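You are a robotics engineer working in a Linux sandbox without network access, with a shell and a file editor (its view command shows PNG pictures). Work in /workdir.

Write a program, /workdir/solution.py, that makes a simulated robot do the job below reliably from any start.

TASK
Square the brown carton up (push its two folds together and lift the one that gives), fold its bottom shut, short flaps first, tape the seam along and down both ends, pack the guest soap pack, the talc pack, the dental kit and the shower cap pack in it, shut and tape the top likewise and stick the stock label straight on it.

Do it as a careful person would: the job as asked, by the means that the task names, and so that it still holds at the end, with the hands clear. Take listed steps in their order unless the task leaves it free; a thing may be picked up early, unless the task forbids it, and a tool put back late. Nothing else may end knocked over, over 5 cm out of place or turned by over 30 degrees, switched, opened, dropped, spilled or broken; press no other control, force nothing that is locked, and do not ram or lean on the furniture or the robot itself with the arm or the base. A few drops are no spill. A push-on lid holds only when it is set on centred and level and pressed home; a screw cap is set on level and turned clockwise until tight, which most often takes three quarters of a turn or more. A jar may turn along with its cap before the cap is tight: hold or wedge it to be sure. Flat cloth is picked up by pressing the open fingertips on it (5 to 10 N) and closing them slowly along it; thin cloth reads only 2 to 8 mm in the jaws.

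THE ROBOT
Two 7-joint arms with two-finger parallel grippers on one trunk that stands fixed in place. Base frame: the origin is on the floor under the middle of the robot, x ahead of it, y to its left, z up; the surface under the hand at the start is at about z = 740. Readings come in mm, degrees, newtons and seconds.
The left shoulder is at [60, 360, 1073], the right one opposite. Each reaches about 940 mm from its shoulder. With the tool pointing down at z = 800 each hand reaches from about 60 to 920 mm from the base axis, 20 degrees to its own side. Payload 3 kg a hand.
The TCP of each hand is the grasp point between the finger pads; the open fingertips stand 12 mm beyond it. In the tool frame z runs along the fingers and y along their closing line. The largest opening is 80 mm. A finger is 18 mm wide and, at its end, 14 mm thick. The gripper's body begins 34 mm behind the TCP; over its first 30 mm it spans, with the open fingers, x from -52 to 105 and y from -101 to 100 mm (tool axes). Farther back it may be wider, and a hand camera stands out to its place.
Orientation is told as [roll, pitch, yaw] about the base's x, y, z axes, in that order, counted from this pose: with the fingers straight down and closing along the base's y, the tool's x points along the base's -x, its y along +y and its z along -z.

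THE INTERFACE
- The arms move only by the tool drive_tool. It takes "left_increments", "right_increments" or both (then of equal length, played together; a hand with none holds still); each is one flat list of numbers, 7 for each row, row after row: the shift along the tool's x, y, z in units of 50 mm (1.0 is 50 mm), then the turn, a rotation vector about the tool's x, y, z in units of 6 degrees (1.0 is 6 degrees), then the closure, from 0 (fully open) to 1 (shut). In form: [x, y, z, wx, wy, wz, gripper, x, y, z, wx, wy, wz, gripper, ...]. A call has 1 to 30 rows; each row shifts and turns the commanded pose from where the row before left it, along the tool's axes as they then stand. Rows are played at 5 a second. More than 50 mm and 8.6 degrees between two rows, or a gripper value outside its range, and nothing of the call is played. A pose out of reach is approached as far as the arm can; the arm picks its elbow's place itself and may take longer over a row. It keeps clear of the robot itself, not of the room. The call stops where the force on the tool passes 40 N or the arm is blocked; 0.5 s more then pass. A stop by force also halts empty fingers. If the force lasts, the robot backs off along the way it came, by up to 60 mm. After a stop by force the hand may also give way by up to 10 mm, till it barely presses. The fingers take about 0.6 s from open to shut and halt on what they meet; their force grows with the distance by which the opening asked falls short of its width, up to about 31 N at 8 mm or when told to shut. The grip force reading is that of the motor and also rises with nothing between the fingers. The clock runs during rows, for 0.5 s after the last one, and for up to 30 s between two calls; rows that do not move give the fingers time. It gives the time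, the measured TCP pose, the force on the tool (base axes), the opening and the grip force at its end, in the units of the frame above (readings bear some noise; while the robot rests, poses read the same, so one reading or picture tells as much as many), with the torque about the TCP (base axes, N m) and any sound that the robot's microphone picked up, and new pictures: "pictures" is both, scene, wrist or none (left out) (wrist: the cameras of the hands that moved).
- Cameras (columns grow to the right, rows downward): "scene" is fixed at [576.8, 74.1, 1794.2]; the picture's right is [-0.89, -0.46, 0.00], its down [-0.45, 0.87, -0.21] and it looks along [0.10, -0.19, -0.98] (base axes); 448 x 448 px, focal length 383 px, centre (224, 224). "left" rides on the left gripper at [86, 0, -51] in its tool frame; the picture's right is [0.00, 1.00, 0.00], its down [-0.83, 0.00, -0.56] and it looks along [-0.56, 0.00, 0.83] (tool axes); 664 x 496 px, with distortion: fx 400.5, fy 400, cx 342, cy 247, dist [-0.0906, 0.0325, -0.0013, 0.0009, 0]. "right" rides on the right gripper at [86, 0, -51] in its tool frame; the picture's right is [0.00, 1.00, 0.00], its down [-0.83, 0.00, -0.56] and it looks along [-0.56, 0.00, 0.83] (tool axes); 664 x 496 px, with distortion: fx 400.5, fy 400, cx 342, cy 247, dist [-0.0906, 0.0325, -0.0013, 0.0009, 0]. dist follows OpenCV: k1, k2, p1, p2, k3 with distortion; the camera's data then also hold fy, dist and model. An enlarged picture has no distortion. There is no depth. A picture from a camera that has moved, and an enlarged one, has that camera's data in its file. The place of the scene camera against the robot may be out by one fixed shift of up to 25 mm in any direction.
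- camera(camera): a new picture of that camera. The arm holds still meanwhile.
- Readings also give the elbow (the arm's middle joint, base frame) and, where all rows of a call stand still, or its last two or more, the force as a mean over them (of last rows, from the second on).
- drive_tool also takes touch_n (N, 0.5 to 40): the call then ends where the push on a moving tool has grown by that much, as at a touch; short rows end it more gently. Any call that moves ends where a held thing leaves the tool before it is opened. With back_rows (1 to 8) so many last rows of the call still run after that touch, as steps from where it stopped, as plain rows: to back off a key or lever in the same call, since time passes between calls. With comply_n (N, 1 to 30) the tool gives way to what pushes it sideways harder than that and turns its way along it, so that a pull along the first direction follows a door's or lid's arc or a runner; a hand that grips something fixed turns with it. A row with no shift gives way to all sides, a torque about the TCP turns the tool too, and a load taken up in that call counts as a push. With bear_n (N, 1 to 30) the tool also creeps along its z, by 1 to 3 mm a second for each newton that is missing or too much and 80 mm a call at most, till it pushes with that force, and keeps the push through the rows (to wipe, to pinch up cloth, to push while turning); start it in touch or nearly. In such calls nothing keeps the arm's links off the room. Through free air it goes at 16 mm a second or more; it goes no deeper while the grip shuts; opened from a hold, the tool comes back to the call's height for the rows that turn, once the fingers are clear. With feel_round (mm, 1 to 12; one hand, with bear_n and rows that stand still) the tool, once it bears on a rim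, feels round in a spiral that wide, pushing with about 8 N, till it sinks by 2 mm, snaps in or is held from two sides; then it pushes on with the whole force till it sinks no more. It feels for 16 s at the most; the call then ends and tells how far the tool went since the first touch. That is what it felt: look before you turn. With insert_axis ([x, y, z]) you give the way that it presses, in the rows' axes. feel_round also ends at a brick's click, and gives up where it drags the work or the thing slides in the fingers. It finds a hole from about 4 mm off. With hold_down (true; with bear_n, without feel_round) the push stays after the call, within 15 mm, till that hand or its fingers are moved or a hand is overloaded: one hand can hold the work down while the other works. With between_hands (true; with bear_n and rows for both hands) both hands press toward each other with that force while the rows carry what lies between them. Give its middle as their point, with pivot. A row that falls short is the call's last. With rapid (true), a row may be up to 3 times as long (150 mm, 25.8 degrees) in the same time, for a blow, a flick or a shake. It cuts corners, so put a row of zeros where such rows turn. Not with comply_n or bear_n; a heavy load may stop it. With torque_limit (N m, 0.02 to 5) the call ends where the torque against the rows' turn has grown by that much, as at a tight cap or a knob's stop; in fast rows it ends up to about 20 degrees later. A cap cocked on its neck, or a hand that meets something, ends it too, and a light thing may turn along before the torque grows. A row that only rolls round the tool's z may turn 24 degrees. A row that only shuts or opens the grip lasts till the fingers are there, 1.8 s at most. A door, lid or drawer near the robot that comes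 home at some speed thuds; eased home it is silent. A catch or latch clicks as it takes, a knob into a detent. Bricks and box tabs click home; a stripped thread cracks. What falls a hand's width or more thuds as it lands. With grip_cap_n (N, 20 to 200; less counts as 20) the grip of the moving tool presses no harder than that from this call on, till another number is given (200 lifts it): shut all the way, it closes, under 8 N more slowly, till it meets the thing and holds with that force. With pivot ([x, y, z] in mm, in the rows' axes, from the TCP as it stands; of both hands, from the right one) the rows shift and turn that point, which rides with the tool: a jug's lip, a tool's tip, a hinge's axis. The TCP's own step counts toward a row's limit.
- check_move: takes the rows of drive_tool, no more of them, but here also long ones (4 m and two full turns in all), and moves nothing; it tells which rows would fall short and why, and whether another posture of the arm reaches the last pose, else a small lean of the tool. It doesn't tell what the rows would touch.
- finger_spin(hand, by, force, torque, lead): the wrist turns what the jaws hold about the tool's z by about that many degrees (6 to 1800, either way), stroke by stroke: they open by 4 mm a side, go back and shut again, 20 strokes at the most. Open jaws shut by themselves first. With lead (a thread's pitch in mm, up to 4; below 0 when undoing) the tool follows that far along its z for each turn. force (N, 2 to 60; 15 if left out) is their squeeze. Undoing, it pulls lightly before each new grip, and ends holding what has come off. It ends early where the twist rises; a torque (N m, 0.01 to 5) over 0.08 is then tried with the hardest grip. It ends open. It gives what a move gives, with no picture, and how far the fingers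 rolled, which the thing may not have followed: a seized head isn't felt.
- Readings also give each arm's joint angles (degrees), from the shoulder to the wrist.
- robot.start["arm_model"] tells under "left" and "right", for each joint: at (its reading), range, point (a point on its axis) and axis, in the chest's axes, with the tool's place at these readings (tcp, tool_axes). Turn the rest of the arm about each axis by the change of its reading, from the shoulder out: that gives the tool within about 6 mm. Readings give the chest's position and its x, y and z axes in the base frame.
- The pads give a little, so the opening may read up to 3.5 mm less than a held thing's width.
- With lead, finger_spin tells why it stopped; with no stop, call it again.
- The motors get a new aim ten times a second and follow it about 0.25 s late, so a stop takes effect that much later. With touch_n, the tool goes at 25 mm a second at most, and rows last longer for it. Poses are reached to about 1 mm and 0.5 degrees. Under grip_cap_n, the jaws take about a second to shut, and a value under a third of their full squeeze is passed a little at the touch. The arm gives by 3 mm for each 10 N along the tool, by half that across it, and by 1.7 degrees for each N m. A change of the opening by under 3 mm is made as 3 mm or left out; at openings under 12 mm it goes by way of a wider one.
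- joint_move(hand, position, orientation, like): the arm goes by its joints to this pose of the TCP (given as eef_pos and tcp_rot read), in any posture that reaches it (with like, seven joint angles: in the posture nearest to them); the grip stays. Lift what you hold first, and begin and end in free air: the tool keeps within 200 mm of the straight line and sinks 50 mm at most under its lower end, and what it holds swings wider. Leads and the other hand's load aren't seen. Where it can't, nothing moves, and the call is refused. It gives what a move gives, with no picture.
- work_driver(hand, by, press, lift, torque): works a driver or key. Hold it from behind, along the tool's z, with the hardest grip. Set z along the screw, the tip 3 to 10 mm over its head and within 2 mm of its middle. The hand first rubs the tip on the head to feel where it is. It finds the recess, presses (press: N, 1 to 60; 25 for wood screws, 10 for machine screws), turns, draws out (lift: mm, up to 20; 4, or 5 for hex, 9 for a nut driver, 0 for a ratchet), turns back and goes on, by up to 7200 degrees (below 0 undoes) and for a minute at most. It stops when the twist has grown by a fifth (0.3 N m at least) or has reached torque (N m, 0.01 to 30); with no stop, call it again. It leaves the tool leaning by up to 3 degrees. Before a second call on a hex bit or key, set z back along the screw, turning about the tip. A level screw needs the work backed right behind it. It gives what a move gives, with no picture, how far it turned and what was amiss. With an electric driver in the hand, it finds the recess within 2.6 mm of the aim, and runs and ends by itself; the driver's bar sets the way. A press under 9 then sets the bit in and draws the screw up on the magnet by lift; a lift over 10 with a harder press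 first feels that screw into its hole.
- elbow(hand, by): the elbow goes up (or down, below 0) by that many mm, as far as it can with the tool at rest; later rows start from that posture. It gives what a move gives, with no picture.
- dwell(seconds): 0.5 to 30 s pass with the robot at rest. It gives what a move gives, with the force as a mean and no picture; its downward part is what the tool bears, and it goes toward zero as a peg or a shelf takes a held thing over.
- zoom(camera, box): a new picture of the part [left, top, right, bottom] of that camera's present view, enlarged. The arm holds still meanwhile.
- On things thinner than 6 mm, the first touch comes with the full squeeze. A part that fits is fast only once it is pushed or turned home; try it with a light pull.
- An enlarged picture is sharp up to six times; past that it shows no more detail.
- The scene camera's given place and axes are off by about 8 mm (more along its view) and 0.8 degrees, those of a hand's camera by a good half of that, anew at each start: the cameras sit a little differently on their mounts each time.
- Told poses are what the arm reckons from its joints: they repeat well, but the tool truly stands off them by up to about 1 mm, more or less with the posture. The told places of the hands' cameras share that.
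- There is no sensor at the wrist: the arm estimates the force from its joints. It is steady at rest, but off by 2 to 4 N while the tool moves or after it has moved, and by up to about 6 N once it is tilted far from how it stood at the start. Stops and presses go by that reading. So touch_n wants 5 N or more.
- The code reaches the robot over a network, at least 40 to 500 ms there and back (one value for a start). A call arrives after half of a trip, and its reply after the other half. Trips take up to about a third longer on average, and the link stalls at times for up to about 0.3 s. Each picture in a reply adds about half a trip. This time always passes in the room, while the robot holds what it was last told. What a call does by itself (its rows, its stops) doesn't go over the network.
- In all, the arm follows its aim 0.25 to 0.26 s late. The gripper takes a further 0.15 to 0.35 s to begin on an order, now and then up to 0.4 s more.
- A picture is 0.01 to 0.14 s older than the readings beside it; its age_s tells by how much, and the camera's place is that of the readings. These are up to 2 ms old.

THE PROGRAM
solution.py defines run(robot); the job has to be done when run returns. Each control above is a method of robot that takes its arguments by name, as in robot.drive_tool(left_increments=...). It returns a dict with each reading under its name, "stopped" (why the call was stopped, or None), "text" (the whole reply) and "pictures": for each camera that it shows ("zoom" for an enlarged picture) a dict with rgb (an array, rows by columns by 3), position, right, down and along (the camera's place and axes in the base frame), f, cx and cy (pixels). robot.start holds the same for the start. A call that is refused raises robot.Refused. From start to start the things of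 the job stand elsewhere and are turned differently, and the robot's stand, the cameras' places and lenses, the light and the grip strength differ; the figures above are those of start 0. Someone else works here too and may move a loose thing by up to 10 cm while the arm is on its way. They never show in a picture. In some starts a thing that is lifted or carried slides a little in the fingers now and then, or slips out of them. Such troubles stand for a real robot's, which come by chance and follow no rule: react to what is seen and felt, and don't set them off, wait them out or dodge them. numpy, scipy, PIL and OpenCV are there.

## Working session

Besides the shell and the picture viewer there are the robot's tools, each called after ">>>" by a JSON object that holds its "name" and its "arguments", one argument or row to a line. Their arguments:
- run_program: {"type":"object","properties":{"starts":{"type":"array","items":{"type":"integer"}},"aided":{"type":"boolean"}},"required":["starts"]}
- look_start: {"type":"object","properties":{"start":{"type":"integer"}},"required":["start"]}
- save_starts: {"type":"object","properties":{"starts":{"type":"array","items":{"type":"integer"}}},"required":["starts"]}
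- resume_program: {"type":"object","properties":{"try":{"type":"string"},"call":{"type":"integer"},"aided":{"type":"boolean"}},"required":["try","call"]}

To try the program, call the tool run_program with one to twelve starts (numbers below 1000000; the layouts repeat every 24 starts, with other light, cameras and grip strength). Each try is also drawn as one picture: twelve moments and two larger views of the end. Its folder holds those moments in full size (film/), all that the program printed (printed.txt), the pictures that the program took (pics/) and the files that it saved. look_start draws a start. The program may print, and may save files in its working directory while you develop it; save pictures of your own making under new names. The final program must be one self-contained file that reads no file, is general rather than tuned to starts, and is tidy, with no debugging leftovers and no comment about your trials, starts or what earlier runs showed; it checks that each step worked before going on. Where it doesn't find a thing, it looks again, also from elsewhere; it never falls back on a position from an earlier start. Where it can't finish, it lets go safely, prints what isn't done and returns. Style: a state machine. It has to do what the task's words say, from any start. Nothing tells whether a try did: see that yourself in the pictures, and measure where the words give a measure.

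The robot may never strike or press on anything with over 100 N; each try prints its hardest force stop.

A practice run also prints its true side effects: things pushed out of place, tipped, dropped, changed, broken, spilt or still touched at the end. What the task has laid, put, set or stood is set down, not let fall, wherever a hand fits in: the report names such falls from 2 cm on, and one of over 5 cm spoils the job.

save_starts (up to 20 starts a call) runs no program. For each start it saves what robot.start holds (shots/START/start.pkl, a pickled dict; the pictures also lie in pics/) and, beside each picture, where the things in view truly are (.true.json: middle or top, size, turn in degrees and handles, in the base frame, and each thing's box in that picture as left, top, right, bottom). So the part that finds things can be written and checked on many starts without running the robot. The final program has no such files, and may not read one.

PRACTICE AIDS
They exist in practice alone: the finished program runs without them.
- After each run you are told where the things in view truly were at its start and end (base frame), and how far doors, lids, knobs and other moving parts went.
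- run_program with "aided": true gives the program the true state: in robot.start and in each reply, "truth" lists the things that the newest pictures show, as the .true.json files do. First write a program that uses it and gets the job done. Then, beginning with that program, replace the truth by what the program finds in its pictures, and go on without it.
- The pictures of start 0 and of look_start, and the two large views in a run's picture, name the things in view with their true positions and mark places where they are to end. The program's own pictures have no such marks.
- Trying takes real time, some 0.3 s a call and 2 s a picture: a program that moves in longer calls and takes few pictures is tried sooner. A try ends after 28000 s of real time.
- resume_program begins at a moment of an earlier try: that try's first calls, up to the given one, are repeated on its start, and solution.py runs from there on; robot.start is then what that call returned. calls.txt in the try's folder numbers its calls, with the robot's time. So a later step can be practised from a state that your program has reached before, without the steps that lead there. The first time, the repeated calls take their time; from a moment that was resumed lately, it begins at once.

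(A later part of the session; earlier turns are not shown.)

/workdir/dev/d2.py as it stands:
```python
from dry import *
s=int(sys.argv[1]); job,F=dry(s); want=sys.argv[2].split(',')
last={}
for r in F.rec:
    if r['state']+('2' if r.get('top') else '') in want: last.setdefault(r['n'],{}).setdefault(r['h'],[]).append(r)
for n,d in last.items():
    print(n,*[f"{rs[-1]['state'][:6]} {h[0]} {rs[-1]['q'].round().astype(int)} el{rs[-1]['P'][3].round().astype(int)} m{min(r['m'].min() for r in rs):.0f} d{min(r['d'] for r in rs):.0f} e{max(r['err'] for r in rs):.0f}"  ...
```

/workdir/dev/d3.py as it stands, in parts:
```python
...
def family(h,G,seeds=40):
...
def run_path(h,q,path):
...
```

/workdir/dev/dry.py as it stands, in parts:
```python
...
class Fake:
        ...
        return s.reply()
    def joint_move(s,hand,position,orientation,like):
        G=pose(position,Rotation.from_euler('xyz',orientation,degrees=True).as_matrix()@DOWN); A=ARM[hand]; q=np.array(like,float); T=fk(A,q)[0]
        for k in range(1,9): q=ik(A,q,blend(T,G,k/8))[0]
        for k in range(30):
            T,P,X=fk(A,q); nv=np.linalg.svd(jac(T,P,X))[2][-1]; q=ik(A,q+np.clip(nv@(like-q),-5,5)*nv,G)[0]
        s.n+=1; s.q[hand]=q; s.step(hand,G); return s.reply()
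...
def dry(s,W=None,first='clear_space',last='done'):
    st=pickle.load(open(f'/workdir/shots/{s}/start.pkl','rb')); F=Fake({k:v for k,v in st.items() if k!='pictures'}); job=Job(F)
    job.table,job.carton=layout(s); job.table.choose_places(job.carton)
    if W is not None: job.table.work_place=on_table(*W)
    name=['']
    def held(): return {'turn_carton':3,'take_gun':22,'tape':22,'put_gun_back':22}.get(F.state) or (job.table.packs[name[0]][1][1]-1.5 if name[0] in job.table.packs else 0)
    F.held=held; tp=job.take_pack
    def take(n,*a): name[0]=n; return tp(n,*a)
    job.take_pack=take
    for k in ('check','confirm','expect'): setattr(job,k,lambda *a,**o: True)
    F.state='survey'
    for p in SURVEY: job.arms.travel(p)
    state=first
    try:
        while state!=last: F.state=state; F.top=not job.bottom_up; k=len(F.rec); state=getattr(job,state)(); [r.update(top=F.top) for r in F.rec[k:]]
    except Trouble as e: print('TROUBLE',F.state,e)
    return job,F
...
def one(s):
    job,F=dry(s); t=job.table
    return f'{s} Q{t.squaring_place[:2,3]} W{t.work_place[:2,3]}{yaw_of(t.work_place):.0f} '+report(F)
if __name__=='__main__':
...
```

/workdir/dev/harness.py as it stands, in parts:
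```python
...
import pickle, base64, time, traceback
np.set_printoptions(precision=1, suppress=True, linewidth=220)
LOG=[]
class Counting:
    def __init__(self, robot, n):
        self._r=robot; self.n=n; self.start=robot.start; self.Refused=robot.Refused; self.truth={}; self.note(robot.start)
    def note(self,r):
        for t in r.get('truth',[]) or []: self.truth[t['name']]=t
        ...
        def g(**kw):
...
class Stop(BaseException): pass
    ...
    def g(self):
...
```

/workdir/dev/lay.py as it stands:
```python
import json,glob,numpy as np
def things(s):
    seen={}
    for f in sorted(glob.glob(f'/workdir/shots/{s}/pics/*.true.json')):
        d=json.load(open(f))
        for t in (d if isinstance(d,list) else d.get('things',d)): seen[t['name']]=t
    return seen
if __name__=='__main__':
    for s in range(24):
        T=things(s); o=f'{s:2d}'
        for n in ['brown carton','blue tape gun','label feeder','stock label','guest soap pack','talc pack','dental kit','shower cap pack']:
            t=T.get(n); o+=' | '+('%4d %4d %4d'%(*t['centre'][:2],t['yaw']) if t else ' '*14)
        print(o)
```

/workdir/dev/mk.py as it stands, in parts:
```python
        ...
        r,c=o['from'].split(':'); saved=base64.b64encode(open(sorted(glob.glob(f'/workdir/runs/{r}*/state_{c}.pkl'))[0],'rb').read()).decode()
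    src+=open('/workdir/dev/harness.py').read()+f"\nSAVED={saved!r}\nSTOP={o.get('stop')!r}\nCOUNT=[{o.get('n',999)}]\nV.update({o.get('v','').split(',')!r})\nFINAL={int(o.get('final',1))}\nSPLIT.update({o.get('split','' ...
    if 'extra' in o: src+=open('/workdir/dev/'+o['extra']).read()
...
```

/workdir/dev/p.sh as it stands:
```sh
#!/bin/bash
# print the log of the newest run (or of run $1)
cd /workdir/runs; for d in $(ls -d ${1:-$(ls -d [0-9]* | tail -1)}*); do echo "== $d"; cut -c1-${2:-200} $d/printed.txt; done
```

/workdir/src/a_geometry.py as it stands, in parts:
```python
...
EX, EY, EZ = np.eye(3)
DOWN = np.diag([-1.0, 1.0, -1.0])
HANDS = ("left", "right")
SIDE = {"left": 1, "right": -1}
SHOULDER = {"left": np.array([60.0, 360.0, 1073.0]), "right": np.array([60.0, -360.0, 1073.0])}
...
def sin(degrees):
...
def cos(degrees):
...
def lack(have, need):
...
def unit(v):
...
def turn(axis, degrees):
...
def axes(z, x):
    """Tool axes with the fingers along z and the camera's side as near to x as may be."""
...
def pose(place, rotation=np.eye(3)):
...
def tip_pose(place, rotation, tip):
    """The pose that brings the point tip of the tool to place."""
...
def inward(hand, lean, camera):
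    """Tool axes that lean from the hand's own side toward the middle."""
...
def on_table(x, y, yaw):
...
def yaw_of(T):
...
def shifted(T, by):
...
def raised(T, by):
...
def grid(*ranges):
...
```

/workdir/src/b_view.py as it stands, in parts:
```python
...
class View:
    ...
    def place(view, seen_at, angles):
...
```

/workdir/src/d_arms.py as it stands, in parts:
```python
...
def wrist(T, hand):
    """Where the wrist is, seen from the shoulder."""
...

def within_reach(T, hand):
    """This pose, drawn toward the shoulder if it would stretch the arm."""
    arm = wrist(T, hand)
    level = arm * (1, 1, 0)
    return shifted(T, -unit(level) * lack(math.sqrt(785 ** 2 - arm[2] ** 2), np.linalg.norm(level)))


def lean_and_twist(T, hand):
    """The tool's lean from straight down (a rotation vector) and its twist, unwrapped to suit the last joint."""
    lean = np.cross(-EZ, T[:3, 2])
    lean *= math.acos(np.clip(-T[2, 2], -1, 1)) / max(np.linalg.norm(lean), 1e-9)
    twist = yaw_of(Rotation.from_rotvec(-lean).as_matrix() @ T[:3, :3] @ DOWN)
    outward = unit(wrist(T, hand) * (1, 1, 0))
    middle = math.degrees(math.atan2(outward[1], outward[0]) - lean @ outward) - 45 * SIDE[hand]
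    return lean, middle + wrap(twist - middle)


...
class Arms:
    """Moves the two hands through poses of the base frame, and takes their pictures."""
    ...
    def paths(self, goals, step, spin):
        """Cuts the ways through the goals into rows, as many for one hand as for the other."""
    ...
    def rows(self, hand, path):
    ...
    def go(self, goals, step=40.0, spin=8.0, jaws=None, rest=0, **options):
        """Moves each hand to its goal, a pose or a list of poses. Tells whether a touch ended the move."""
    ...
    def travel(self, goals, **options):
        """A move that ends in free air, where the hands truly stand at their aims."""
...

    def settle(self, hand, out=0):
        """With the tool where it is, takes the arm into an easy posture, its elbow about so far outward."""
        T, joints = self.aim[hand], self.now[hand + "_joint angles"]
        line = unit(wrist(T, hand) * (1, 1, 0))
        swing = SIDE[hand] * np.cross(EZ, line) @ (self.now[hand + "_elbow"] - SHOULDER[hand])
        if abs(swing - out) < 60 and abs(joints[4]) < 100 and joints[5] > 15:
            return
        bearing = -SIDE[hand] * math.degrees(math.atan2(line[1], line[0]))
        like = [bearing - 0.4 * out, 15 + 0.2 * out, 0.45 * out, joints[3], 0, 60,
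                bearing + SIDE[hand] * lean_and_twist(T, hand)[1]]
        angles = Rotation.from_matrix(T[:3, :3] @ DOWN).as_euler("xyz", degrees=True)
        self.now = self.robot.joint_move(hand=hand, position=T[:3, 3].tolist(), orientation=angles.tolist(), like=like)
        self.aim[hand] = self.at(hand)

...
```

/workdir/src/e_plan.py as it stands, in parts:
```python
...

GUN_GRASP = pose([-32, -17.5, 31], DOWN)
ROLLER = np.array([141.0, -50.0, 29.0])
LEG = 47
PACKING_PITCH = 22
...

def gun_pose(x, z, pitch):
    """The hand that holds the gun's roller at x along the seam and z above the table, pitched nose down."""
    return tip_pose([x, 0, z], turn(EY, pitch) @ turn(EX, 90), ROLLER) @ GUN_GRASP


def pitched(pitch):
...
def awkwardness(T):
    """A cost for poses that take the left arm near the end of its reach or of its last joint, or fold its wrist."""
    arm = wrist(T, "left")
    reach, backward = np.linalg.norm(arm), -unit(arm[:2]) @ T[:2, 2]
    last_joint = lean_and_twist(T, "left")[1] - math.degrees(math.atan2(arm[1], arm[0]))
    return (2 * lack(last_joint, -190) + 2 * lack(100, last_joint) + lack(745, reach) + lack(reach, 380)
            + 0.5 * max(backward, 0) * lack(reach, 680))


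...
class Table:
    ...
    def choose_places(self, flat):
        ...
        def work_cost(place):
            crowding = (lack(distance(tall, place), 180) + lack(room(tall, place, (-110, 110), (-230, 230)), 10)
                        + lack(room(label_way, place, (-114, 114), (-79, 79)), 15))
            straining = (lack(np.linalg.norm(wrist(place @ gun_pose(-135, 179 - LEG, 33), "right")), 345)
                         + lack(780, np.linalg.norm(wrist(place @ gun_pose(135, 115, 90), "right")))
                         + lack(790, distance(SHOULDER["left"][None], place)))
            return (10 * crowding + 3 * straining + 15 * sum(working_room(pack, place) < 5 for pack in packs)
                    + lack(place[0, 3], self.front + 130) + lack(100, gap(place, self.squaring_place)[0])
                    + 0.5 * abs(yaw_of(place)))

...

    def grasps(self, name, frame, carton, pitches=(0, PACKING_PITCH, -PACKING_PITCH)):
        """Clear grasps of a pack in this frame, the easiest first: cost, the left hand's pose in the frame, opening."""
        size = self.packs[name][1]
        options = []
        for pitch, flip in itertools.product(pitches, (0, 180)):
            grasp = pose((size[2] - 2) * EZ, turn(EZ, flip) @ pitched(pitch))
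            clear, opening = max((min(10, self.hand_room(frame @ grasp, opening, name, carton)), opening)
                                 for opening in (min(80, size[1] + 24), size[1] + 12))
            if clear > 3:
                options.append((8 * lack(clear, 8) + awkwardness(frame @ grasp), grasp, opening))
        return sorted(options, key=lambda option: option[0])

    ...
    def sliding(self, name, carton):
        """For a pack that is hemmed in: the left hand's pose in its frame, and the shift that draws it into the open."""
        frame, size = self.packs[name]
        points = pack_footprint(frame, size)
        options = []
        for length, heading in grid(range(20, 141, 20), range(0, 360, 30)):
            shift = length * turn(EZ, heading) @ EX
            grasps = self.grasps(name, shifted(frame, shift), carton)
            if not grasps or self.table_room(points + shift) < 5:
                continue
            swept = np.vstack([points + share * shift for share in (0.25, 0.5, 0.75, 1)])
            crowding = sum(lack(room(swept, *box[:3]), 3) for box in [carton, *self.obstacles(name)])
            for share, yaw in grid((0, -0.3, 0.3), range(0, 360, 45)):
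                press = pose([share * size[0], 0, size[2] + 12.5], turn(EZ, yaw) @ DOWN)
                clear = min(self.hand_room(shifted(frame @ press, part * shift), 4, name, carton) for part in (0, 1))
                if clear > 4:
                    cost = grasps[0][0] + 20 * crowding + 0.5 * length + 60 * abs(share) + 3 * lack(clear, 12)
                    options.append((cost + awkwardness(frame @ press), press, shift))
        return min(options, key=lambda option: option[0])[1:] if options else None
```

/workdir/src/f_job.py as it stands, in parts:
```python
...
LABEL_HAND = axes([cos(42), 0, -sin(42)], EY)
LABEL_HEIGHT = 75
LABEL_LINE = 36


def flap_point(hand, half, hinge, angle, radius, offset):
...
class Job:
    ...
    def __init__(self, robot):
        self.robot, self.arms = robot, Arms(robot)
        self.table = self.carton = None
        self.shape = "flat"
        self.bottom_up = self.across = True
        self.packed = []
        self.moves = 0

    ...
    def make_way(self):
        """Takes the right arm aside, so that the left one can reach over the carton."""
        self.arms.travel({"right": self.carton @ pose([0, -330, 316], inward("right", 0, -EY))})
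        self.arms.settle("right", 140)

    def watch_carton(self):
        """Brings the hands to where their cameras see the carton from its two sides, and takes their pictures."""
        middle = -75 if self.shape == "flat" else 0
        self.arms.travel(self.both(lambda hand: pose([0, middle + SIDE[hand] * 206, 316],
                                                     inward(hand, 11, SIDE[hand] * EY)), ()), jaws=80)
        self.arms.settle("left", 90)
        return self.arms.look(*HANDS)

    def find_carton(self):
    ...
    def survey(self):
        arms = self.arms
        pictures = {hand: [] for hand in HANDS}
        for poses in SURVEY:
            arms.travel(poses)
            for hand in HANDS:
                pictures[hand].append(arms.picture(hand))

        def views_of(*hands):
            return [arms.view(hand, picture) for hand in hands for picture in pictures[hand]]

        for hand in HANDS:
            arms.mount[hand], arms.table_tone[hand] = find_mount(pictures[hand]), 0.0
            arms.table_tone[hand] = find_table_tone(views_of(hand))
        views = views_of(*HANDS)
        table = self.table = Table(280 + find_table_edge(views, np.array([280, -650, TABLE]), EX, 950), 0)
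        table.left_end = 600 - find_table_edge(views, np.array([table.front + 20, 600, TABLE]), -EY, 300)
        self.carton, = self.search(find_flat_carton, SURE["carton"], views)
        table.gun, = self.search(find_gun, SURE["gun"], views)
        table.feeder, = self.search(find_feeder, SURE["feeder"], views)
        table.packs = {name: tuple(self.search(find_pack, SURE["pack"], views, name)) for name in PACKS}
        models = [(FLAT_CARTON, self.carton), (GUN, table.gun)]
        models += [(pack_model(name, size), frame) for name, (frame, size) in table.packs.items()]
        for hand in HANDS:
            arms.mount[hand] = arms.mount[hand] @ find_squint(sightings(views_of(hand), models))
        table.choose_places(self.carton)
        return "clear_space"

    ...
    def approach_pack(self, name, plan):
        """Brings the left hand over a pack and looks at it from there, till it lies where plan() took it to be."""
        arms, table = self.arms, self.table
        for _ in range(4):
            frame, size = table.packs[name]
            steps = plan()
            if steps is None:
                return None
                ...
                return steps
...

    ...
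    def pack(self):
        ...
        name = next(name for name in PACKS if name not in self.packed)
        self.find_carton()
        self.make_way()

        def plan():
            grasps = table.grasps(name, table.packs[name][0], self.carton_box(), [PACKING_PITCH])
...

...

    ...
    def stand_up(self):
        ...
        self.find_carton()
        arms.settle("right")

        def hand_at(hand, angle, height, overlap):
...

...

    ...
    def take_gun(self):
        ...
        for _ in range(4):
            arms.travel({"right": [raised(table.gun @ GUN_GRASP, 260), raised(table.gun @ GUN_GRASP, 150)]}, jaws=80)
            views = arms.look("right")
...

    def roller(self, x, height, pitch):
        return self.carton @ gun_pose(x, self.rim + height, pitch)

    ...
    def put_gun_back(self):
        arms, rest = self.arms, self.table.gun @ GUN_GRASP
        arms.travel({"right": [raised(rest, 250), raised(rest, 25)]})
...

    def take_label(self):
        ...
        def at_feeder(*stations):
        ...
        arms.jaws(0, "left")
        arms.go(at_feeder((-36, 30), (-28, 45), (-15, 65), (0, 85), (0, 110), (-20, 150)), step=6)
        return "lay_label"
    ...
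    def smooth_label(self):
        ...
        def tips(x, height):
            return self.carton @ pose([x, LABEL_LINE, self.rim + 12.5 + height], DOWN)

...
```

```bash
cd /workdir/dev; cat > d6.py <<'E'
from d3 import *
h='right'
for W in [(520,-200,10),(520,-200,15),(520,-200,20),(500,-240,15),(500,-240,20),(560,-180,10),(600,-150,5)]:
  for rim in (179,105):
    C=on_table(*W); r=lambda x,z,p: C@gun_pose(x,rim+z,p)
    path=[r(142,40,90),r(140,-47,90),r(115,-47,90),r(134,8,90),r(104,10,80),r(31,10,80),r(-60,10,65),r(-102,10,55),r(-124,17,38),r(-135,-21,33),r(-120,-47,33),r(-120,-47,52),r(-148,-47,52),r(-150,60,60),shifted(r(-100,90,70),-160*EY)]
    o=f"{W} {rim} w={np.linalg.norm(wrist(r(-135,-47,33),h)):.0f}"
    for key,q in sorted(family(h,shifted(r(130,90,90),-160*EY),8).items(),key=lambda kv:kv[0][::-1]):
        if key[0] not in (0,30,60) or not key[1]: continue
        m,w,e,q1,P=run_path(h,q,path); q2=run_path(h,q,path[:10])[3]
        o+=f" | {key[0]} m{m:.0f} j{w} e{e:.0f} {q2.round().astype(int)}"
    print(o)
E
python3 d6.py
```

```text
(520, -200, 10) 179 w=267 | 0 m2 j4 e1 [ -6 -22 -21 172  55 100 -30] | 30 m4 j4 e1 [-65 -25  41 170  62 119 -40] | 60 m0 j4 e1 [-157   33  126  174   47   87  -21]
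(520, -200, 10) 105 w=298 | 0 m5 j4 e1 [ -3  -1 -20 168  58  96 -47] | 30 m6 j4 e1 [-66  -1  43 168  58  97 -47] | 60 m0 j4 e1 [-127   55   78  174   15   62   -9]
(520, -200, 15) 179 w=294 | 0 m8 j4 e1 [ -6 -16 -23 166  49 104 -32] | 30 m9 j4 e1 [-62 -17  36 165  54 116 -40] | 60 m3 j4 e1 [-138   60   95  171   18   75    3]
(520, -200, 15) 105 w=322 | 0 m11 j4 e1 [-11   3 -14 163  51  99 -47] | 30 m10 j4 e1 [-68   4  42 164  50  97 -45] | 60 m5 j4 e1 [-124   56   76  169   11   68   -6]
(520, -200, 20) 179 w=322 | 0 m14 j4 e1 [ -5 -10 -23 160  45 109 -34] | 30 m15 j4 e1 [-65 -11  37 159  48 116 -41] | 60 m8 j4 e1 [-133   62   91  166   13   80    6]
(520, -200, 20) 105 w=347 | 0 m16 j4 e1 [-11   6 -15 158  46 102 -47] | 30 m15 j4 e1 [-60   7  33 159  43  99 -44] | 60 m11 j4 e1 [-122   60   74  163    5   75   -1]
(500, -240, 15) 179 w=294 | 0 m9 j4 e1 [-15 -15 -22 165  41 109 -35] | 30 m10 j4 e1 [-71 -16  36 164  45 118 -44] | 60 m4 j4 e1 [-147   64   92  170    9   84    7]
(500, -240, 15) 105 w=322 | 0 m11 j4 e1 [-14   3 -20 163  42 101 -48] | 30 m11 j4 e1 [-69   4  34 163  41  99 -46] | 60 m7 j4 e1 [-135   59   75  167    1   77   -2]
(500, -240, 20) 179 w=323 | 0 m15 j4 e1 [-14  -9 -22 159  37 112 -37] | 30 m16 j4 e1 [-66  -9  30 158  39 117 -43] | 60 m10 j4 e1 [-141   67   88  164    6   89   10]
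(500, -240, 20) 105 w=348 | 0 m17 j4 e1 [-14   7 -19 157  38 104 -49] | 30 m16 j4 e1 [-70   8  35 158  35 101 -44] | 60 m13 j4 e1 [-129   56   75  161    3   83   -4]
(560, -180, 10) 179 w=298 | 0 m7 j4 e1 [ -3 -15 -15 167  63  99 -30] | 30 m8 j4 e1 [-55 -18  38 166  68 112 -35] | 60 m2 j4 e1 [-128   59   97  172   30   61   -1]
(560, -180, 10) 105 w=325 | 0 m11 j4 e1 [ -2   3 -14 163  65  97 -45] | 30 m10 j4 e1 [-60   4  43 164  64  94 -44] | 60 m5 j4 e1 [-114   58   78  169   22   55  -10]
(600, -150, 5) 179 w=308 | 0 m8 j4 e1 [  2 -14  -7 166  80  93 -29] | 30 m8 j4 e1 [-46 -17  41 166  85 105 -31] | 60 m2 j4 e1 [-111   68   94  172   35   40   -1]
(600, -150, 5) 105 w=335 | 0 m12 j4 e1 [  2   4  -7 162  81  93 -43] | 30 m12 j4 e1 [-50   5  45 162  79  89 -43] | 60 m6 j4 e1 [-100   62   79  168   37   40  -16]
```

```bash
cd /workdir; python3 - <<'E'
p='src/d_arms.py'; s=open(p).read()
s=s.replace("if abs(swing - out) < 60 and abs(joints[4]) < 100 and joints[5] > 15:","if abs(swing - out) < 60 and max(abs(joints[2]), abs(joints[4])) < 90 and joints[5] > 15:")
open(p,'w').write(s)
E
cat > dev/x3.py <<'E'
def run(robot):
    robot=Counting(robot,0); a=Arms(robot); h='right'
    a.travel({'left':pose([480,250,1080],DOWN),'right':pose([560,-560,1060],DOWN)})
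    for out in (0,140):
        t=a.now['time_s']; a.settle(h,out); print(round(a.now['time_s']-t,1),a.now[h+'_joint angles'],a.now[h+'_elbow'],a.now[h+'_eef_pos'])
        for W in [(520,-200,10),(520,-200,15),(520,-200,20),(500,-240,15),(500,-240,20),(560,-180,10),(600,-150,5)]:
            C=on_table(*W); rim=179; r=lambda x,z,p: C@gun_pose(x,rim+z,p)
            goals=[shifted(r(130,90,90),-160*EY),r(142,40,90),r(115,-47,90),r(104,10,80),r(31,10,80),r(-60,10,65),r(-102,10,55),r(-124,17,38),r(-135,-21,33),r(-120,-47,33),r(-120,-47,52),r(-148,-47,52),r(-150,60,60),shifted(r(-100,90,70),-160*EY)]
            path=a.paths({h:goals},150,40)[h]
            print(W,len(path),robot.check_move(right_increments=a.rows(h,path))['text'][:150])
    for hand,out in (('right',0),('left',120),('left',0)):
        t=a.now['time_s']; a.settle(hand,out); print(round(a.now['time_s']-t,1),a.now[hand+'_joint angles'],a.now[hand+'_elbow'],a.now[hand+'_eef_pos'])
E
python3 dev/mk.py extra=x3.py
```

```text
(no output)
```

>>> {"name": "run_program", "arguments": {
  "starts": [18],
  "aided": true
}}

```text
start 18: the program ran to its end; ended at 15 s after 18 calls; force stops 0; side effects: none; picture: runs/073_start18/film.png
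truly, at the start (base frame, mm): brown carton middle [724.0, -234.0, 742.0], turned -102.0 degrees; guest soap pack middle [649.0, -10.0, 756.0], turned -104.0 degrees; brown carton inside top [680.0, -225.0, 818.0], turned -102.0 degrees; talc pack middle [741.0, 210.0, 757.0], turned 88.0 degrees; dental kit middle [776.0, 35.0, 754.0], turned 141.0 degrees; shower cap pack middle [620.0, 119.0, 754.0], turned -102.0 degrees; stock label middle [903.0, -31.0, 815.0], turned -93.0 degrees; brown carton back bottom flap middle [606.0, -362.0, 751.0], turned to 0.0 degrees (shut 90.0, open 0.0); brown carton front bottom flap middle [637.0, -216.0, 742.0], turned to 0.0 degrees (shut 90.0, open 0.0); brown carton back wall middle [693.0, -381.0, 751.0], turned to 178.0 degrees (shut 90.0, open 0.0); brown carton left bottom flap middle [648.0, -182.0, 748.0], turned to 0.0 degrees (shut 90.0, open 0.0); brown carton left wall middle [731.0, -199.0, 748.0], turned to 2.0 degrees (shut 90.0, open 0.0); brown carton back top flap middle [780.0, -399.0, 751.0], turned to 0.0 degrees (shut 90.0, open 0.0); brown carton front top flap middle [811.0, -252.0, 742.0], turned to 0.0 degrees (shut 90.0, open 0.0); brown carton left top flap middle [814.0, -217.0, 748.0], turned to 0.0 degrees (shut 90.0, open 0.0)
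truly, at the end (base frame, mm): brown carton middle [724.0, -234.0, 742.0], turned -102.0 degrees; guest soap pack middle [649.0, -10.0, 756.0], turned -104.0 degrees; brown carton inside top [680.0, -225.0, 818.0], turned -102.0 degrees; talc pack middle [741.0, 210.0, 757.0], turned 88.0 degrees; dental kit middle [776.0, 35.0, 754.0], turned 141.0 degrees; shower cap pack middle [620.0, 119.0, 754.0], turned -102.0 degrees; stock label middle [903.0, -31.0, 815.0], turned -93.0 degrees; brown carton right bottom flap middle [603.0, -397.0, 744.0], turned to -0.0 degrees (shut 90.0, open 0.0); brown carton right wall middle [686.0, -415.0, 744.0], turned to 2.0 degrees (shut 90.0, open 0.0); brown carton back bottom flap middle [606.0, -362.0, 751.0], turned to 0.0 degrees (shut 90.0, open 0.0); brown carton back wall middle [693.0, -381.0, 751.0], turned to 178.0 degrees (shut 90.0, open 0.0); brown carton right top flap middle [769.0, -432.0, 744.0], turned to -0.0 degrees (shut 90.0, open 0.0); brown carton back top flap middle [780.0, -399.0, 751.0], turned to 0.0 degrees (shut 90.0, open 0.0); blue tape gun middle [824.0, -655.0, 769.0], turned 24.0 degrees
truly, parts that move: brown carton back bottom flap turns from 90 (shut) to 0 (open) degrees: 0 at the start, 0 to 0 on the way, 0 at the end; brown carton front bottom flap turns from 90 (shut) to 0 (open) degrees: 0 at the start, 0 to 0 on the way, 0 at the end; brown carton back wall turns from 90 (shut) to 0 (open) degrees: 178 at the start, 178 to 178 on the way, 178 at the end; brown carton left bottom flap turns from 90 (shut) to 0 (open) degrees: 0 at the start, 0 to 0 on the way, 0 at the end; brown carton left wall turns from 90 (shut) to 0 (open) degrees: 2 at the start, 2 to 2 on the way, 2 at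 the end; brown carton back top flap turns from 90 (shut) to 0 (open) degrees: 0 at the start, 0 to 0 on the way, 0 at the end; brown carton front top flap turns from 90 (shut) to 0 (open) degrees: 0 at the start, 0 to 0 on the way, 0 at the end; brown carton left top flap turns from 90 (shut) to 0 (open) degrees: 0 at the start, 0 to 0 on the way, 0 at the end

    #1 L p=[ 480.  251. 1080.] e=[-0.3  0.7  0.1] F=[ 0.9 -0.9  0.7] o=79.9 R p=[ 560. -560. 1060.] e=[-0.1 -0.1  0.1] F=[ 1.8  0.4 -2.2] o=79.9  0.0 [-12.0, -0.8, -9.8, 121.2, -0.1, 59.8, -21.8] [132.0, -389.9, 1390.2] [559.9, -560.1, 1060.1]
(520, -200, 10) 20 every row is in reach
(520, -200, 15) 19 every row is in reach
(520, -200, 20) 19 every row is in reach
(500, -240, 15) 19 every row is in reach
(500, -240, 20) 19 every row is in reach
(560, -180, 10) 20 every row is in reach
(600, -150, 5) 20 every row is in reach
5.9 [-110.1, 24.5, 95.2, 120.1, -26.8, 64.9, -2.6] [93.9, -504.9, 1363.9] [559.4, -560.0, 1060.4]
(520, -200, 10) 20 every row is in reach
(520, -200, 15) 19 every row is in reach
(520, -200, 20) 19 every row is in reach
(500, -240, 15) 19 every row is in reach
(500, -240, 20) 19 every row is in reach
(560, -180, 10) 20 every row is in reach
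(600, -150, 5) 20 every row is in reach
5.6 [-35.8, -0.9, 13.9, 121.2, 0.3, 59.8, -22.4] [133.0, -388.1, 1390.2] [559.8, -560.4, 1060.1]
1.0 [13.9, -20.1, 0.6, 138.7, 0.2, 61.3, 14.5] [30.0, 367.0, 1398.0] [479.9, 250.3, 1080.1]
0.0 [13.9, -20.1, 0.6, 138.7, 0.2, 61.3, 14.5] [30.0, 367.0, 1398.0] [479.9, 250.3, 1080.1]
```

```bash
cd /workdir; python3 - <<'E'
p='src/e_plan.py'; s=open(p).read()
s=s.replace('33), "right")), 345)','33), "right")), 305)')
s=s.replace('''+ 0.5 * abs(yaw_of(place)))''','''+ 1.5 * abs(yaw_of(place)) + 0.3 * lack(place[1, 3], -150))''')
open(p,'w').write(s)
p='src/f_job.py'; s=open(p).read()
s=s.replace('self.arms.settle("right", 140)','self.arms.settle("right", ROUT)')
s=s.replace('self.arms.settle("left", 90)','self.arms.settle("left", LOUT)')
s=s.replace("LABEL_HEIGHT = 75\n","LABEL_HEIGHT = 75\nROUT = 40\nLOUT = 50\n")
open(p,'w').write(s)
E
cd dev; sed -i 's/^GUNS={/GUNS={18:(824,-655,24),/' dry.py; sed -i 's/    def joint_move(s,hand,position,orientation,like):/    def joint_move(s,hand,position,orientation,like):\n        s.jm=getattr(s,"jm","")+hand[0]/; s/+report(F)$/+getattr(F,"jm","")+" "+report(F)/' dry.py; time python3 dry.py
```

```text
0 Q[ 657. -170.] W[ 647. -150.]0 rll stand_u:L j7+6
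1 Q[ 540. -170.] W[ 580. -160.]10 rll 
2 Q[ 548. -270.] W[ 548. -270.]10 rll pack22:L j4-2
3 Q[ 657. -170.] W[ 647. -150.]0 rl 
4 Q[ 487. -170.] W[ 507. -190.]20 lllrlllllll take_la2:L j6-4
5 Q[ 588. -200.] W[ 618. -190.]0 rll tape:R j4+8
6 Q[ 607. -100.] W[ 617. -150.]0 lll tape:R j4+7 | pack22:L sv5
7 Q[ 638. -170.] W[ 638. -160.]0 rll 
8 Q[ 637. -170.] W[ 637. -160.]0 lrll clear_s:L E11 j4-0 sv6
9 Q[ 627. -200.] W[ 647. -150.]0 rll 
10 Q[ 657. -170.] W[ 647. -160.]0 rrll tape:R j4-0 sv6 | tape22:R j4-6
11 Q[ 588. -200.] W[ 598. -180.]5 rll 
12 Q[ 627. -190.] W[ 627. -190.]0 lrll 
13 Q[ 530. -210.] W[ 570. -200.]10 rlll pack22:L E23 j1+0 j7-0 sv5 | lay_lab2:L d14
14 Q[ 588. -170.] W[ 618. -200.]0 ll tape:R j4+8
15 Q[ 608. -220.] W[ 618. -150.]0 l tape:R j4+7 | pack22:L sv5 | take_la2:L j6-7
16 Q[ 450. -170.] W[ 510. -180.]20 lllllllllllrl 
17 Q[ 637. -170.] W[ 637. -160.]5 lrl 
18 Q[ 677. -140.] W[ 677. -160.]-5  stand_u:L j7+6 | stand_u:R j7+7 | take_gu:R E10 j4-0 sv6 | tape:R j4-0 sv6 | put_gun:R E11 j4-0 sv6 | take_gu2:R E10 j4-0 sv6 | tape22:R j4-4 | put_gun2:R E11 j4-0 sv6 | take_la2:L E18 j4-0 | smooth_2:L E15 j4-0 sv6
19 Q[ 548. -170.] W[ 568. -200.]10 rll 
20 Q[ 578. -180.] W[ 608. -210.]5 lll lay_lab2:L d10
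21 Q[ 647. -180.] W[ 637. -170.]0 rl clear_s:L E15 j4-0 sv6 | stand_u:L j7+8
22 Q[ 578. -100.] W[ 618. -150.]0 ll tape:R j4+7
23 Q[ 627. -130.] W[ 647. -150.]0 lrll 
real	1m14.990s
user	2m25.207s
sys	0m0.479s
```

```bash
cd /workdir; python3 - <<'E'
p='src/d_arms.py'; s=open(p).read()
a=s.index("def within_reach("); b=s.index("def lean_and_twist(")
s=s[:a]+'''def stretch(T, hand):
    """How far the arm is stretched beyond what is easy for it; at 15 mm it is straight."""
    arm = wrist(T, hand)
    return np.linalg.norm(arm - 88 * unit(arm - T[:3, 2] * (arm @ T[:3, 2]))) - 703


def within_reach(T, hand):
    """This pose, drawn toward the shoulder if it would stretch the arm."""
    return shifted(T, -unit(wrist(T, hand) * (1, 1, 0)) * lack(3, stretch(T, hand)))


'''+s[b:]
open(p,'w').write(s)
p='src/e_plan.py'; s=open(p).read()
s=s.replace('''GUN_GRASP = pose([-32, -17.5, 31], DOWN)
''','')
s=s.replace('''def gun_pose(x, z, pitch):
    """The hand that holds the gun's roller at x along the seam and z above the table, pitched nose down."""
    return tip_pose([x, 0, z], turn(EY, pitch) @ turn(EX, 90), ROLLER) @ GUN_GRASP
''','''def gun_grasp(lean=0.0):
    """The hand on the gun's handle, in the gun's frame."""
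    return pose([-32, -17.5, 31], turn(EY, -lean) @ DOWN)


def gun_pose(x, z, pitch):
    """The gun with its roller at x along the seam and z above the table, pitched nose down."""
    return tip_pose([x, 0, z], turn(EY, pitch) @ turn(EX, 90), ROLLER)
''')
s=s.replace('''+ lack(745, reach) + lack(reach, 380)''','''+ lack(-40, stretch(T, "left")) + lack(reach, 380)''')
s=s.replace('''            straining = (lack(np.linalg.norm(wrist(place @ gun_pose(-135, 179 - LEG, 33), "right")), 305)
                         + lack(780, np.linalg.norm(wrist(place @ gun_pose(135, 115, 90), "right")))
''','''            straining = (lack(np.linalg.norm(wrist(place @ gun_pose(-135, 179 - LEG, 33) @ gun_grasp(), "right")), 305)
                         + lack(-10, stretch(place @ gun_pose(140, 200, 90) @ gun_grasp(), "right"))
''')
s=s.replace('''pitches=(0, PACKING_PITCH, -PACKING_PITCH)''','''pitches=(0, PACKING_PITCH, -PACKING_PITCH)''')
s=s.replace("            if clear > 3:\n","            if clear > 3 and stretch(frame @ grasp, \"left\") < 10:\n")
s=s.replace("                if clear > 4:\n","                if clear > 4 and stretch(frame @ press, \"left\") < 10:\n")
open(p,'w').write(s)
p='src/f_job.py'; s=open(p).read()
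s=s.replace("table.gun @ GUN_GRASP","table.gun @ self.grip").replace("self.table.gun @ GUN_GRASP","self.table.gun @ self.grip")
s=s.replace("        for _ in range(4):\n            arms.travel({\"right\": [raised(table.gun","        for _ in range(4):\n            self.grip = gun_grasp(min(13, lack(-10, stretch(table.gun @ gun_grasp(), \"right\")) / 3))\n            arms.travel({\"right\": [raised(table.gun")
s=s.replace("return self.carton @ gun_pose(x, self.rim + height, pitch)","return self.carton @ gun_pose(x, self.rim + height, pitch) @ self.grip")
s=s.replace("self.table = self.carton = None","self.table = self.carton = self.grip = None")
s=s.replace("arms.go(at_feeder((-36, 30)","arms.travel(at_feeder((-36, 30)")
s=s.replace("return self.carton @ pose([x, LABEL_LINE, self.rim + 12.5 + height], DOWN)","return self.carton @ tip_pose([x, LABEL_LINE, self.rim + height], axes([sin(12), 0, -cos(12)], -EX), [9, 0, 12.5])")
open(p,'w').write(s)
E
cd dev; python3 dry.py 2 4 6 8 10 13 15 18 21; python3 d2.py 13 pack2 | grep " l " | cut -c1-90 | awk '{print}' | sed -n 1,60p | grep -B4 -A3 " m0 "
```

```text
2 Q[ 548. -270.] W[ 548. -270.]10 rll pack22:L j4-2
4 Q[ 487. -170.] W[ 507. -190.]20 lllrlllllll take_la2:L j6-4
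6 Q[ 607. -100.] W[ 617. -150.]0 lll tape:R j4+7 | pack22:L sv5
8 Q[ 637. -170.] W[ 637. -160.]0 r 
10 Q[ 657. -170.] W[ 647. -160.]0 rrll tape:R j4-0 sv6 | tape22:R j4-5
13 Q[ 530. -210.] W[ 570. -200.]10 rlll pack22:L E23 j1+0 j7-0 sv5 | lay_lab2:L d14
15 Q[ 608. -220.] W[ 618. -150.]0 l tape:R j4+7 | pack22:L sv5 | take_la2:L j6-7
18 Q[ 677. -140.] W[ 677. -160.]-5 rl stand_u:L j7+6 | stand_u:R j7+7 | tape:R j4-0 sv6 | tape22:R j4-4 | take_la2:L j4-7
21 Q[ 647. -180.] W[ 637. -170.]0 r 
TROUBLE pack the talc pack cannot be grasped
163 pack l [  38   62   22   68  -58   73 -107] el[ 288  140 1152] m32 d255 e0
165 pack l [  37   56   23   71  -56   76 -109] el[ 282  150 1189] m33 d229 e0
166 pack l [  40   51   25   60  -53   88 -117] el[ 262  144 1212] m24 d147 e1
167 pack l [  3  12  32 110   4  54 -58] el[ 191  310 1368] m31 d165 e1 pack r [  -4   -4 
169 pack l [ 150   -9 -133  155   -1   -2 -198] el[ 182  362 1376] m0 d400 e1
170 pack l [ 164  -25 -149  153    6  -15 -209] el[ 260  373 1331] m0 d505 e16
171 pack l [ 164  -31 -151  151    3  -18 -209] el[ 286  383 1308] m0 d520 e23
173 pack l [  75   42  -32   87   10   38 -133] el[ 171  117 1260] m0 d196 e14
174 pack l [  72   54  -28   85   13   28 -132] el[ 191   87 1197] m45 d217 e1
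175 pack l [  71   58  -27   83   14   26 -132] el[ 195   83 1180] m41 d227 e0
176 pack l [  70   61  -26   82   14   25 -131] el[ 200   79 1163] m38 d228 e0
```

```bash
cd /workdir; python3 - <<'E'
p='src/e_plan.py'; s=open(p).read()
s=s.replace("2 * lack(last_joint, -190) + 2 * lack(100, last_joint)","3 * lack(last_joint, -175) + 3 * lack(90, last_joint)").replace("lack(reach, 380)","lack(reach, 430)")
s=s.replace('''            for share, yaw in grid((0, -0.3, 0.3), range(0, 360, 45)):
                press = pose([share * size[0], 0, size[2] + 12.5], turn(EZ, yaw) @ DOWN)
''','''            for share, yaw, pitch in grid((0, -0.3, 0.3), range(0, 360, 45), (0, -PACKING_PITCH)):
                press = tip_pose([share * size[0], 0, size[2]], turn(EZ, yaw) @ pitched(pitch), [9 * (pitch < 0), 0, 12.5])
''')
open(p,'w').write(s)
p='dev/dry.py'; s=open(p).read()
s=s.replace("print('TROUBLE',F.state,e)","print('TROUBLE',s,F.state,e)")
s=s.replace("    job.take_pack=take\n","""    job.take_pack=take; F.moves=''
    for k in ('park','slide'):
        def f(n,k=k,g=getattr(job,k)):
            r=g(n); F.moves+=f' {k[0]}:{n[:3]}' if r else ''; return r
        setattr(job,k,f)
""").replace('+getattr(F,"jm","")+" "','+getattr(F,"jm","")+F.moves+" || "')
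open(p,'w').write(s)
E
cd dev; time python3 dry.py
```

```text
0 Q[ 657. -170.] W[ 647. -150.]0 rll p:gue p:den || stand_u:L j7+8
1 Q[ 540. -170.] W[ 580. -160.]10 rll p:gue p:den || 
2 Q[ 548. -270.] W[ 548. -270.]10 rll p:gue p:den || pack22:L j4-2
3 Q[ 657. -170.] W[ 647. -150.]0 rll p:den || stand_u:L j7+8
4 Q[ 487. -170.] W[ 507. -190.]20 lllrllllll p:gue p:den || take_la2:L j6-4
5 Q[ 588. -200.] W[ 618. -190.]0 rll p:gue || tape:R j4+8
6 Q[ 607. -100.] W[ 617. -150.]0 lll p:tal p:gue || tape:R j4+7
7 Q[ 638. -170.] W[ 638. -160.]0 rll p:gue p:den || 
8 Q[ 637. -170.] W[ 637. -160.]0 rl p:gue s:den p:den s:tal || 
9 Q[ 627. -200.] W[ 647. -150.]0 rll p:tal p:den || 
10 Q[ 657. -170.] W[ 647. -160.]0 rrll p:gue p:den || tape:R j4-0 sv6 | tape22:R j4-5
11 Q[ 588. -200.] W[ 598. -180.]5 rll p:gue || 
12 Q[ 627. -190.] W[ 627. -190.]0 lrll p:sho p:gue s:den || 
13 Q[ 530. -210.] W[ 570. -200.]10 rll p:sho s:den p:den || lay_lab2:L d15
14 Q[ 588. -170.] W[ 618. -200.]0 ll p:den || tape:R j4+8
15 Q[ 608. -220.] W[ 618. -150.]0 l p:gue p:sho p:den p:tal || tape:R j4+7 | pack22:L sv5 | take_la2:L j6-7
16 Q[ 450. -170.] W[ 510. -180.]20 llllllllllrl p:gue p:den || 
17 Q[ 637. -170.] W[ 637. -160.]5 lrl p:gue p:den || 
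18 Q[ 677. -140.] W[ 677. -160.]-5 lrl p:sho p:gue p:den || stand_u:L j7+5 | stand_u:R j7+7 | tape:R j4-0 sv6 | tape22:R j4-4 | take_la2:L j4-7
19 Q[ 548. -170.] W[ 568. -200.]10 rll s:gue p:gue || 
20 Q[ 578. -180.] W[ 608. -210.]5 lll p:tal p:gue s:den || lay_lab2:L d10
21 Q[ 647. -180.] W[ 637. -170.]0 rl p:tal p:den s:gue p:gue || 
22 Q[ 578. -100.] W[ 618. -150.]0 ll s:den p:den s:tal || tape:R j4+7
23 Q[ 627. -130.] W[ 647. -150.]0 rll s:den p:den || 
real	1m19.889s
user	2m35.576s
sys	0m0.226s
```

```bash
cd /workdir; python3 - <<'E'
p='src/f_job.py'; s=open(p).read()
s=s.replace("ROUT = 40\nLOUT = 50\n","")
s=s.replace('        self.arms.settle("right", ROUT)\n','')
s=s.replace('        self.arms.settle("left", LOUT)\n','        for hand in HANDS:\n            self.arms.settle(hand)\n')
s=s.replace('        arms.settle("right")\n','')
open(p,'w').write(s)
p='src/d_arms.py'; s=open(p).read()
a=s.index("    def settle(self"); b=s.index("        angles = Rotation.from_matrix(T[:3, :3] @ DOWN)")
s=s[:a]+'''    def settle(self, hand):
        """With the tool where it is, takes an arm that has drifted back into its easy posture, elbow up."""
        T, joints = self.aim[hand], self.now[hand + "_joint angles"]
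        line = unit(wrist(T, hand) * (1, 1, 0))
        outward = SIDE[hand] * np.cross(EZ, line) @ (self.now[hand + "_elbow"] - SHOULDER[hand])
        if -25 < outward < 95 and max(abs(joints[2]), abs(joints[4])) < 95 and joints[5] > 15:
            return
        bearing = -SIDE[hand] * math.degrees(math.atan2(line[1], line[0]))
        like = [bearing - 12, 20, 14, joints[3], 0, 60, bearing + SIDE[hand] * lean_and_twist(T, hand)[1]]
'''+s[b:]
open(p,'w').write(s)
p='dev/harness.py'; s=open(p).read()
s=s.replace("np.set_printoptions(precision=1, suppress=True, linewidth=220)\n","""np.set_printoptions(precision=1, suppress=True, linewidth=220)
import builtins
def print(*a,**k):
    with open('log.txt','a') as f: builtins.print(*a,**k,file=f)
    if LOUD or (a and str(a[0]).startswith(('TROUBLE','END','Traceback','Not done','STOP','RETRY'))): builtins.print(*[str(x)[:400] for x in a],**k)
""")
open(p,'w').write(s)
p='dev/mk.py'; s=open(p).read()
s=s.replace('''f"\\nSAVED=''','''f"\\nLOUD={int(o.get('loud',0))}\\nSAVED=''')
open(p,'w').write(s)
E
sed -i 's/printed.txt/log.txt/' dev/p.sh
cd dev; time python3 dry.py | grep -v '|| $'; cd ..; python3 dev/mk.py v=flip
```

```text
0 Q[ 657. -170.] W[ 647. -150.]0 rll p:gue p:den || stand_u:L j7+8
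1 Q[ 540. -170.] W[ 580. -160.]10 ll p:gue p:den || tape:R d6 | lay_lab2:L d-13 | lay_lab2:R d-1
2 Q[ 548. -270.] W[ 548. -270.]10 ll p:gue p:den || tape:R d3 | pack22:L j4-4 | lay_lab2:L d-10 | lay_lab2:R d0
3 Q[ 657. -170.] W[ 647. -150.]0 rll p:den || stand_u:L j7+8
4 Q[ 487. -170.] W[ 507. -190.]20 lllrlll p:gue p:den || tape:R d-14 | take_la2:L j6-3
5 Q[ 588. -200.] W[ 618. -190.]0 ll p:gue || tape:R j4+7 | pack22:L sv7
6 Q[ 607. -100.] W[ 617. -150.]0 lll p:tal p:gue || tape:R j4+7
10 Q[ 657. -170.] W[ 647. -160.]0 rrll p:gue p:den || tape:R j4-0 sv6 | tape22:R j4-6
11 Q[ 588. -200.] W[ 598. -180.]5 ll p:gue || tape:R j4+8 | lay_lab2:L d12
14 Q[ 588. -170.] W[ 618. -200.]0 ll p:den || tape:R j4+8
15 Q[ 608. -220.] W[ 618. -150.]0 lll p:gue p:sho p:den p:tal || tape:R j4+7
16 Q[ 450. -170.] W[ 510. -180.]20 lllllll p:gue p:den || lay_lab2:L d-44 | lay_lab2:R d-32
18 Q[ 677. -140.] W[ 677. -160.]-5 rl p:sho p:gue p:den || stand_u:L j7+6 | stand_u:R j7+7 | tape:R j4-0 sv6 | tape22:R j4-5
19 Q[ 548. -170.] W[ 568. -200.]10 ll s:gue p:gue || tape:R d1 | lay_lab2:L d-20 | lay_lab2:R d-8
20 Q[ 578. -180.] W[ 608. -210.]5 llll p:tal p:gue s:den || take_la2:L E24 j6-0 | lay_lab2:L d10
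22 Q[ 578. -100.] W[ 618. -150.]0 ll s:den p:den s:tal || tape:R j4+7
real	1m19.787s
user	2m33.951s
sys	0m0.252s
```

```bash
cd /workdir; python3 - <<'E'
p='src/f_job.py'; s=open(p).read()
s=s.replace('        for hand in HANDS:\n            self.arms.settle(hand)\n','        self.arms.settle("left", 50)\n')
s=s.replace('''inward("right", 0, -EY))})

    def watch_carton''','''inward("right", 0, -EY))})
        self.arms.settle("right", 70)

    def watch_carton''')
s=s.replace('''        self.find_carton()

        def hand_at(hand, angle, height, overlap):''','''        self.find_carton()
        arms.settle("right", 0)

        def hand_at(hand, angle, height, overlap):''')
s=s.replace('''        self.find_carton()

        def hand_at(hand, roll, height, overlap):''','''        self.find_carton()
        arms.settle("right", 0)

        def hand_at(hand, roll, height, overlap):''')
open(p,'w').write(s)
p='src/d_arms.py'; s=open(p).read()
s=s.replace('''    def settle(self, hand):
        """With the tool where it is, takes an arm that has drifted back into its easy posture, elbow up."""''','''    def settle(self, hand, out):
        """With the tool where it is, takes an arm that has drifted into an easy posture, its elbow so far outward."""''')
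s=s.replace("if -25 < outward < 95 and","if abs(outward - out) < 60 and").replace("like = [bearing - 12, 20, 14, joints[3]","like = [bearing - 0.4 * out, 15 + 0.2 * out, 0.45 * out, joints[3]")
open(p,'w').write(s)
E
cd dev; time python3 dry.py | grep -v '|| $'; cd ..; python3 dev/mk.py v=flip
```

```text
0 Q[ 657. -170.] W[ 647. -150.]0 rll p:gue p:den || stand_u:L j7+8
2 Q[ 548. -270.] W[ 548. -270.]10 rrlrrrrl p:gue p:den || pack22:L j4-2
3 Q[ 657. -170.] W[ 647. -150.]0 rll p:den || stand_u:L j7+8
4 Q[ 487. -170.] W[ 507. -190.]20 lllrlllrrrrrlll p:gue p:den || take_la2:L j6-4
5 Q[ 588. -200.] W[ 618. -190.]0 rll p:gue || tape:R j4+8
6 Q[ 607. -100.] W[ 617. -150.]0 rlll p:tal p:gue || tape:R j4+7
9 Q[ 627. -200.] W[ 647. -150.]0 rll p:tal p:den || tape22:R sv5
10 Q[ 657. -170.] W[ 647. -160.]0 rrrll p:gue p:den || tape:R j4-0 sv6 | tape22:R j4-7
15 Q[ 608. -220.] W[ 618. -150.]0 rl p:gue p:sho p:den p:tal || tape:R j4+7 | pack22:L sv5 | take_la2:L j6-7
18 Q[ 677. -140.] W[ 677. -160.]-5 lrrrl p:sho p:gue p:den || stand_u:L j7+5 | stand_u:R j7+7 | tape:R j4-0 sv6 | tape22:R j4-6 | take_la2:L j4-7
22 Q[ 578. -100.] W[ 618. -150.]0 lrl s:den p:den s:tal || tape:R j4+7 | tape22:R sv3
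23 Q[ 627. -130.] W[ 647. -150.]0 rll s:den p:den || tape22:R sv3
real	1m16.264s
user	2m27.390s
sys	0m0.256s
```

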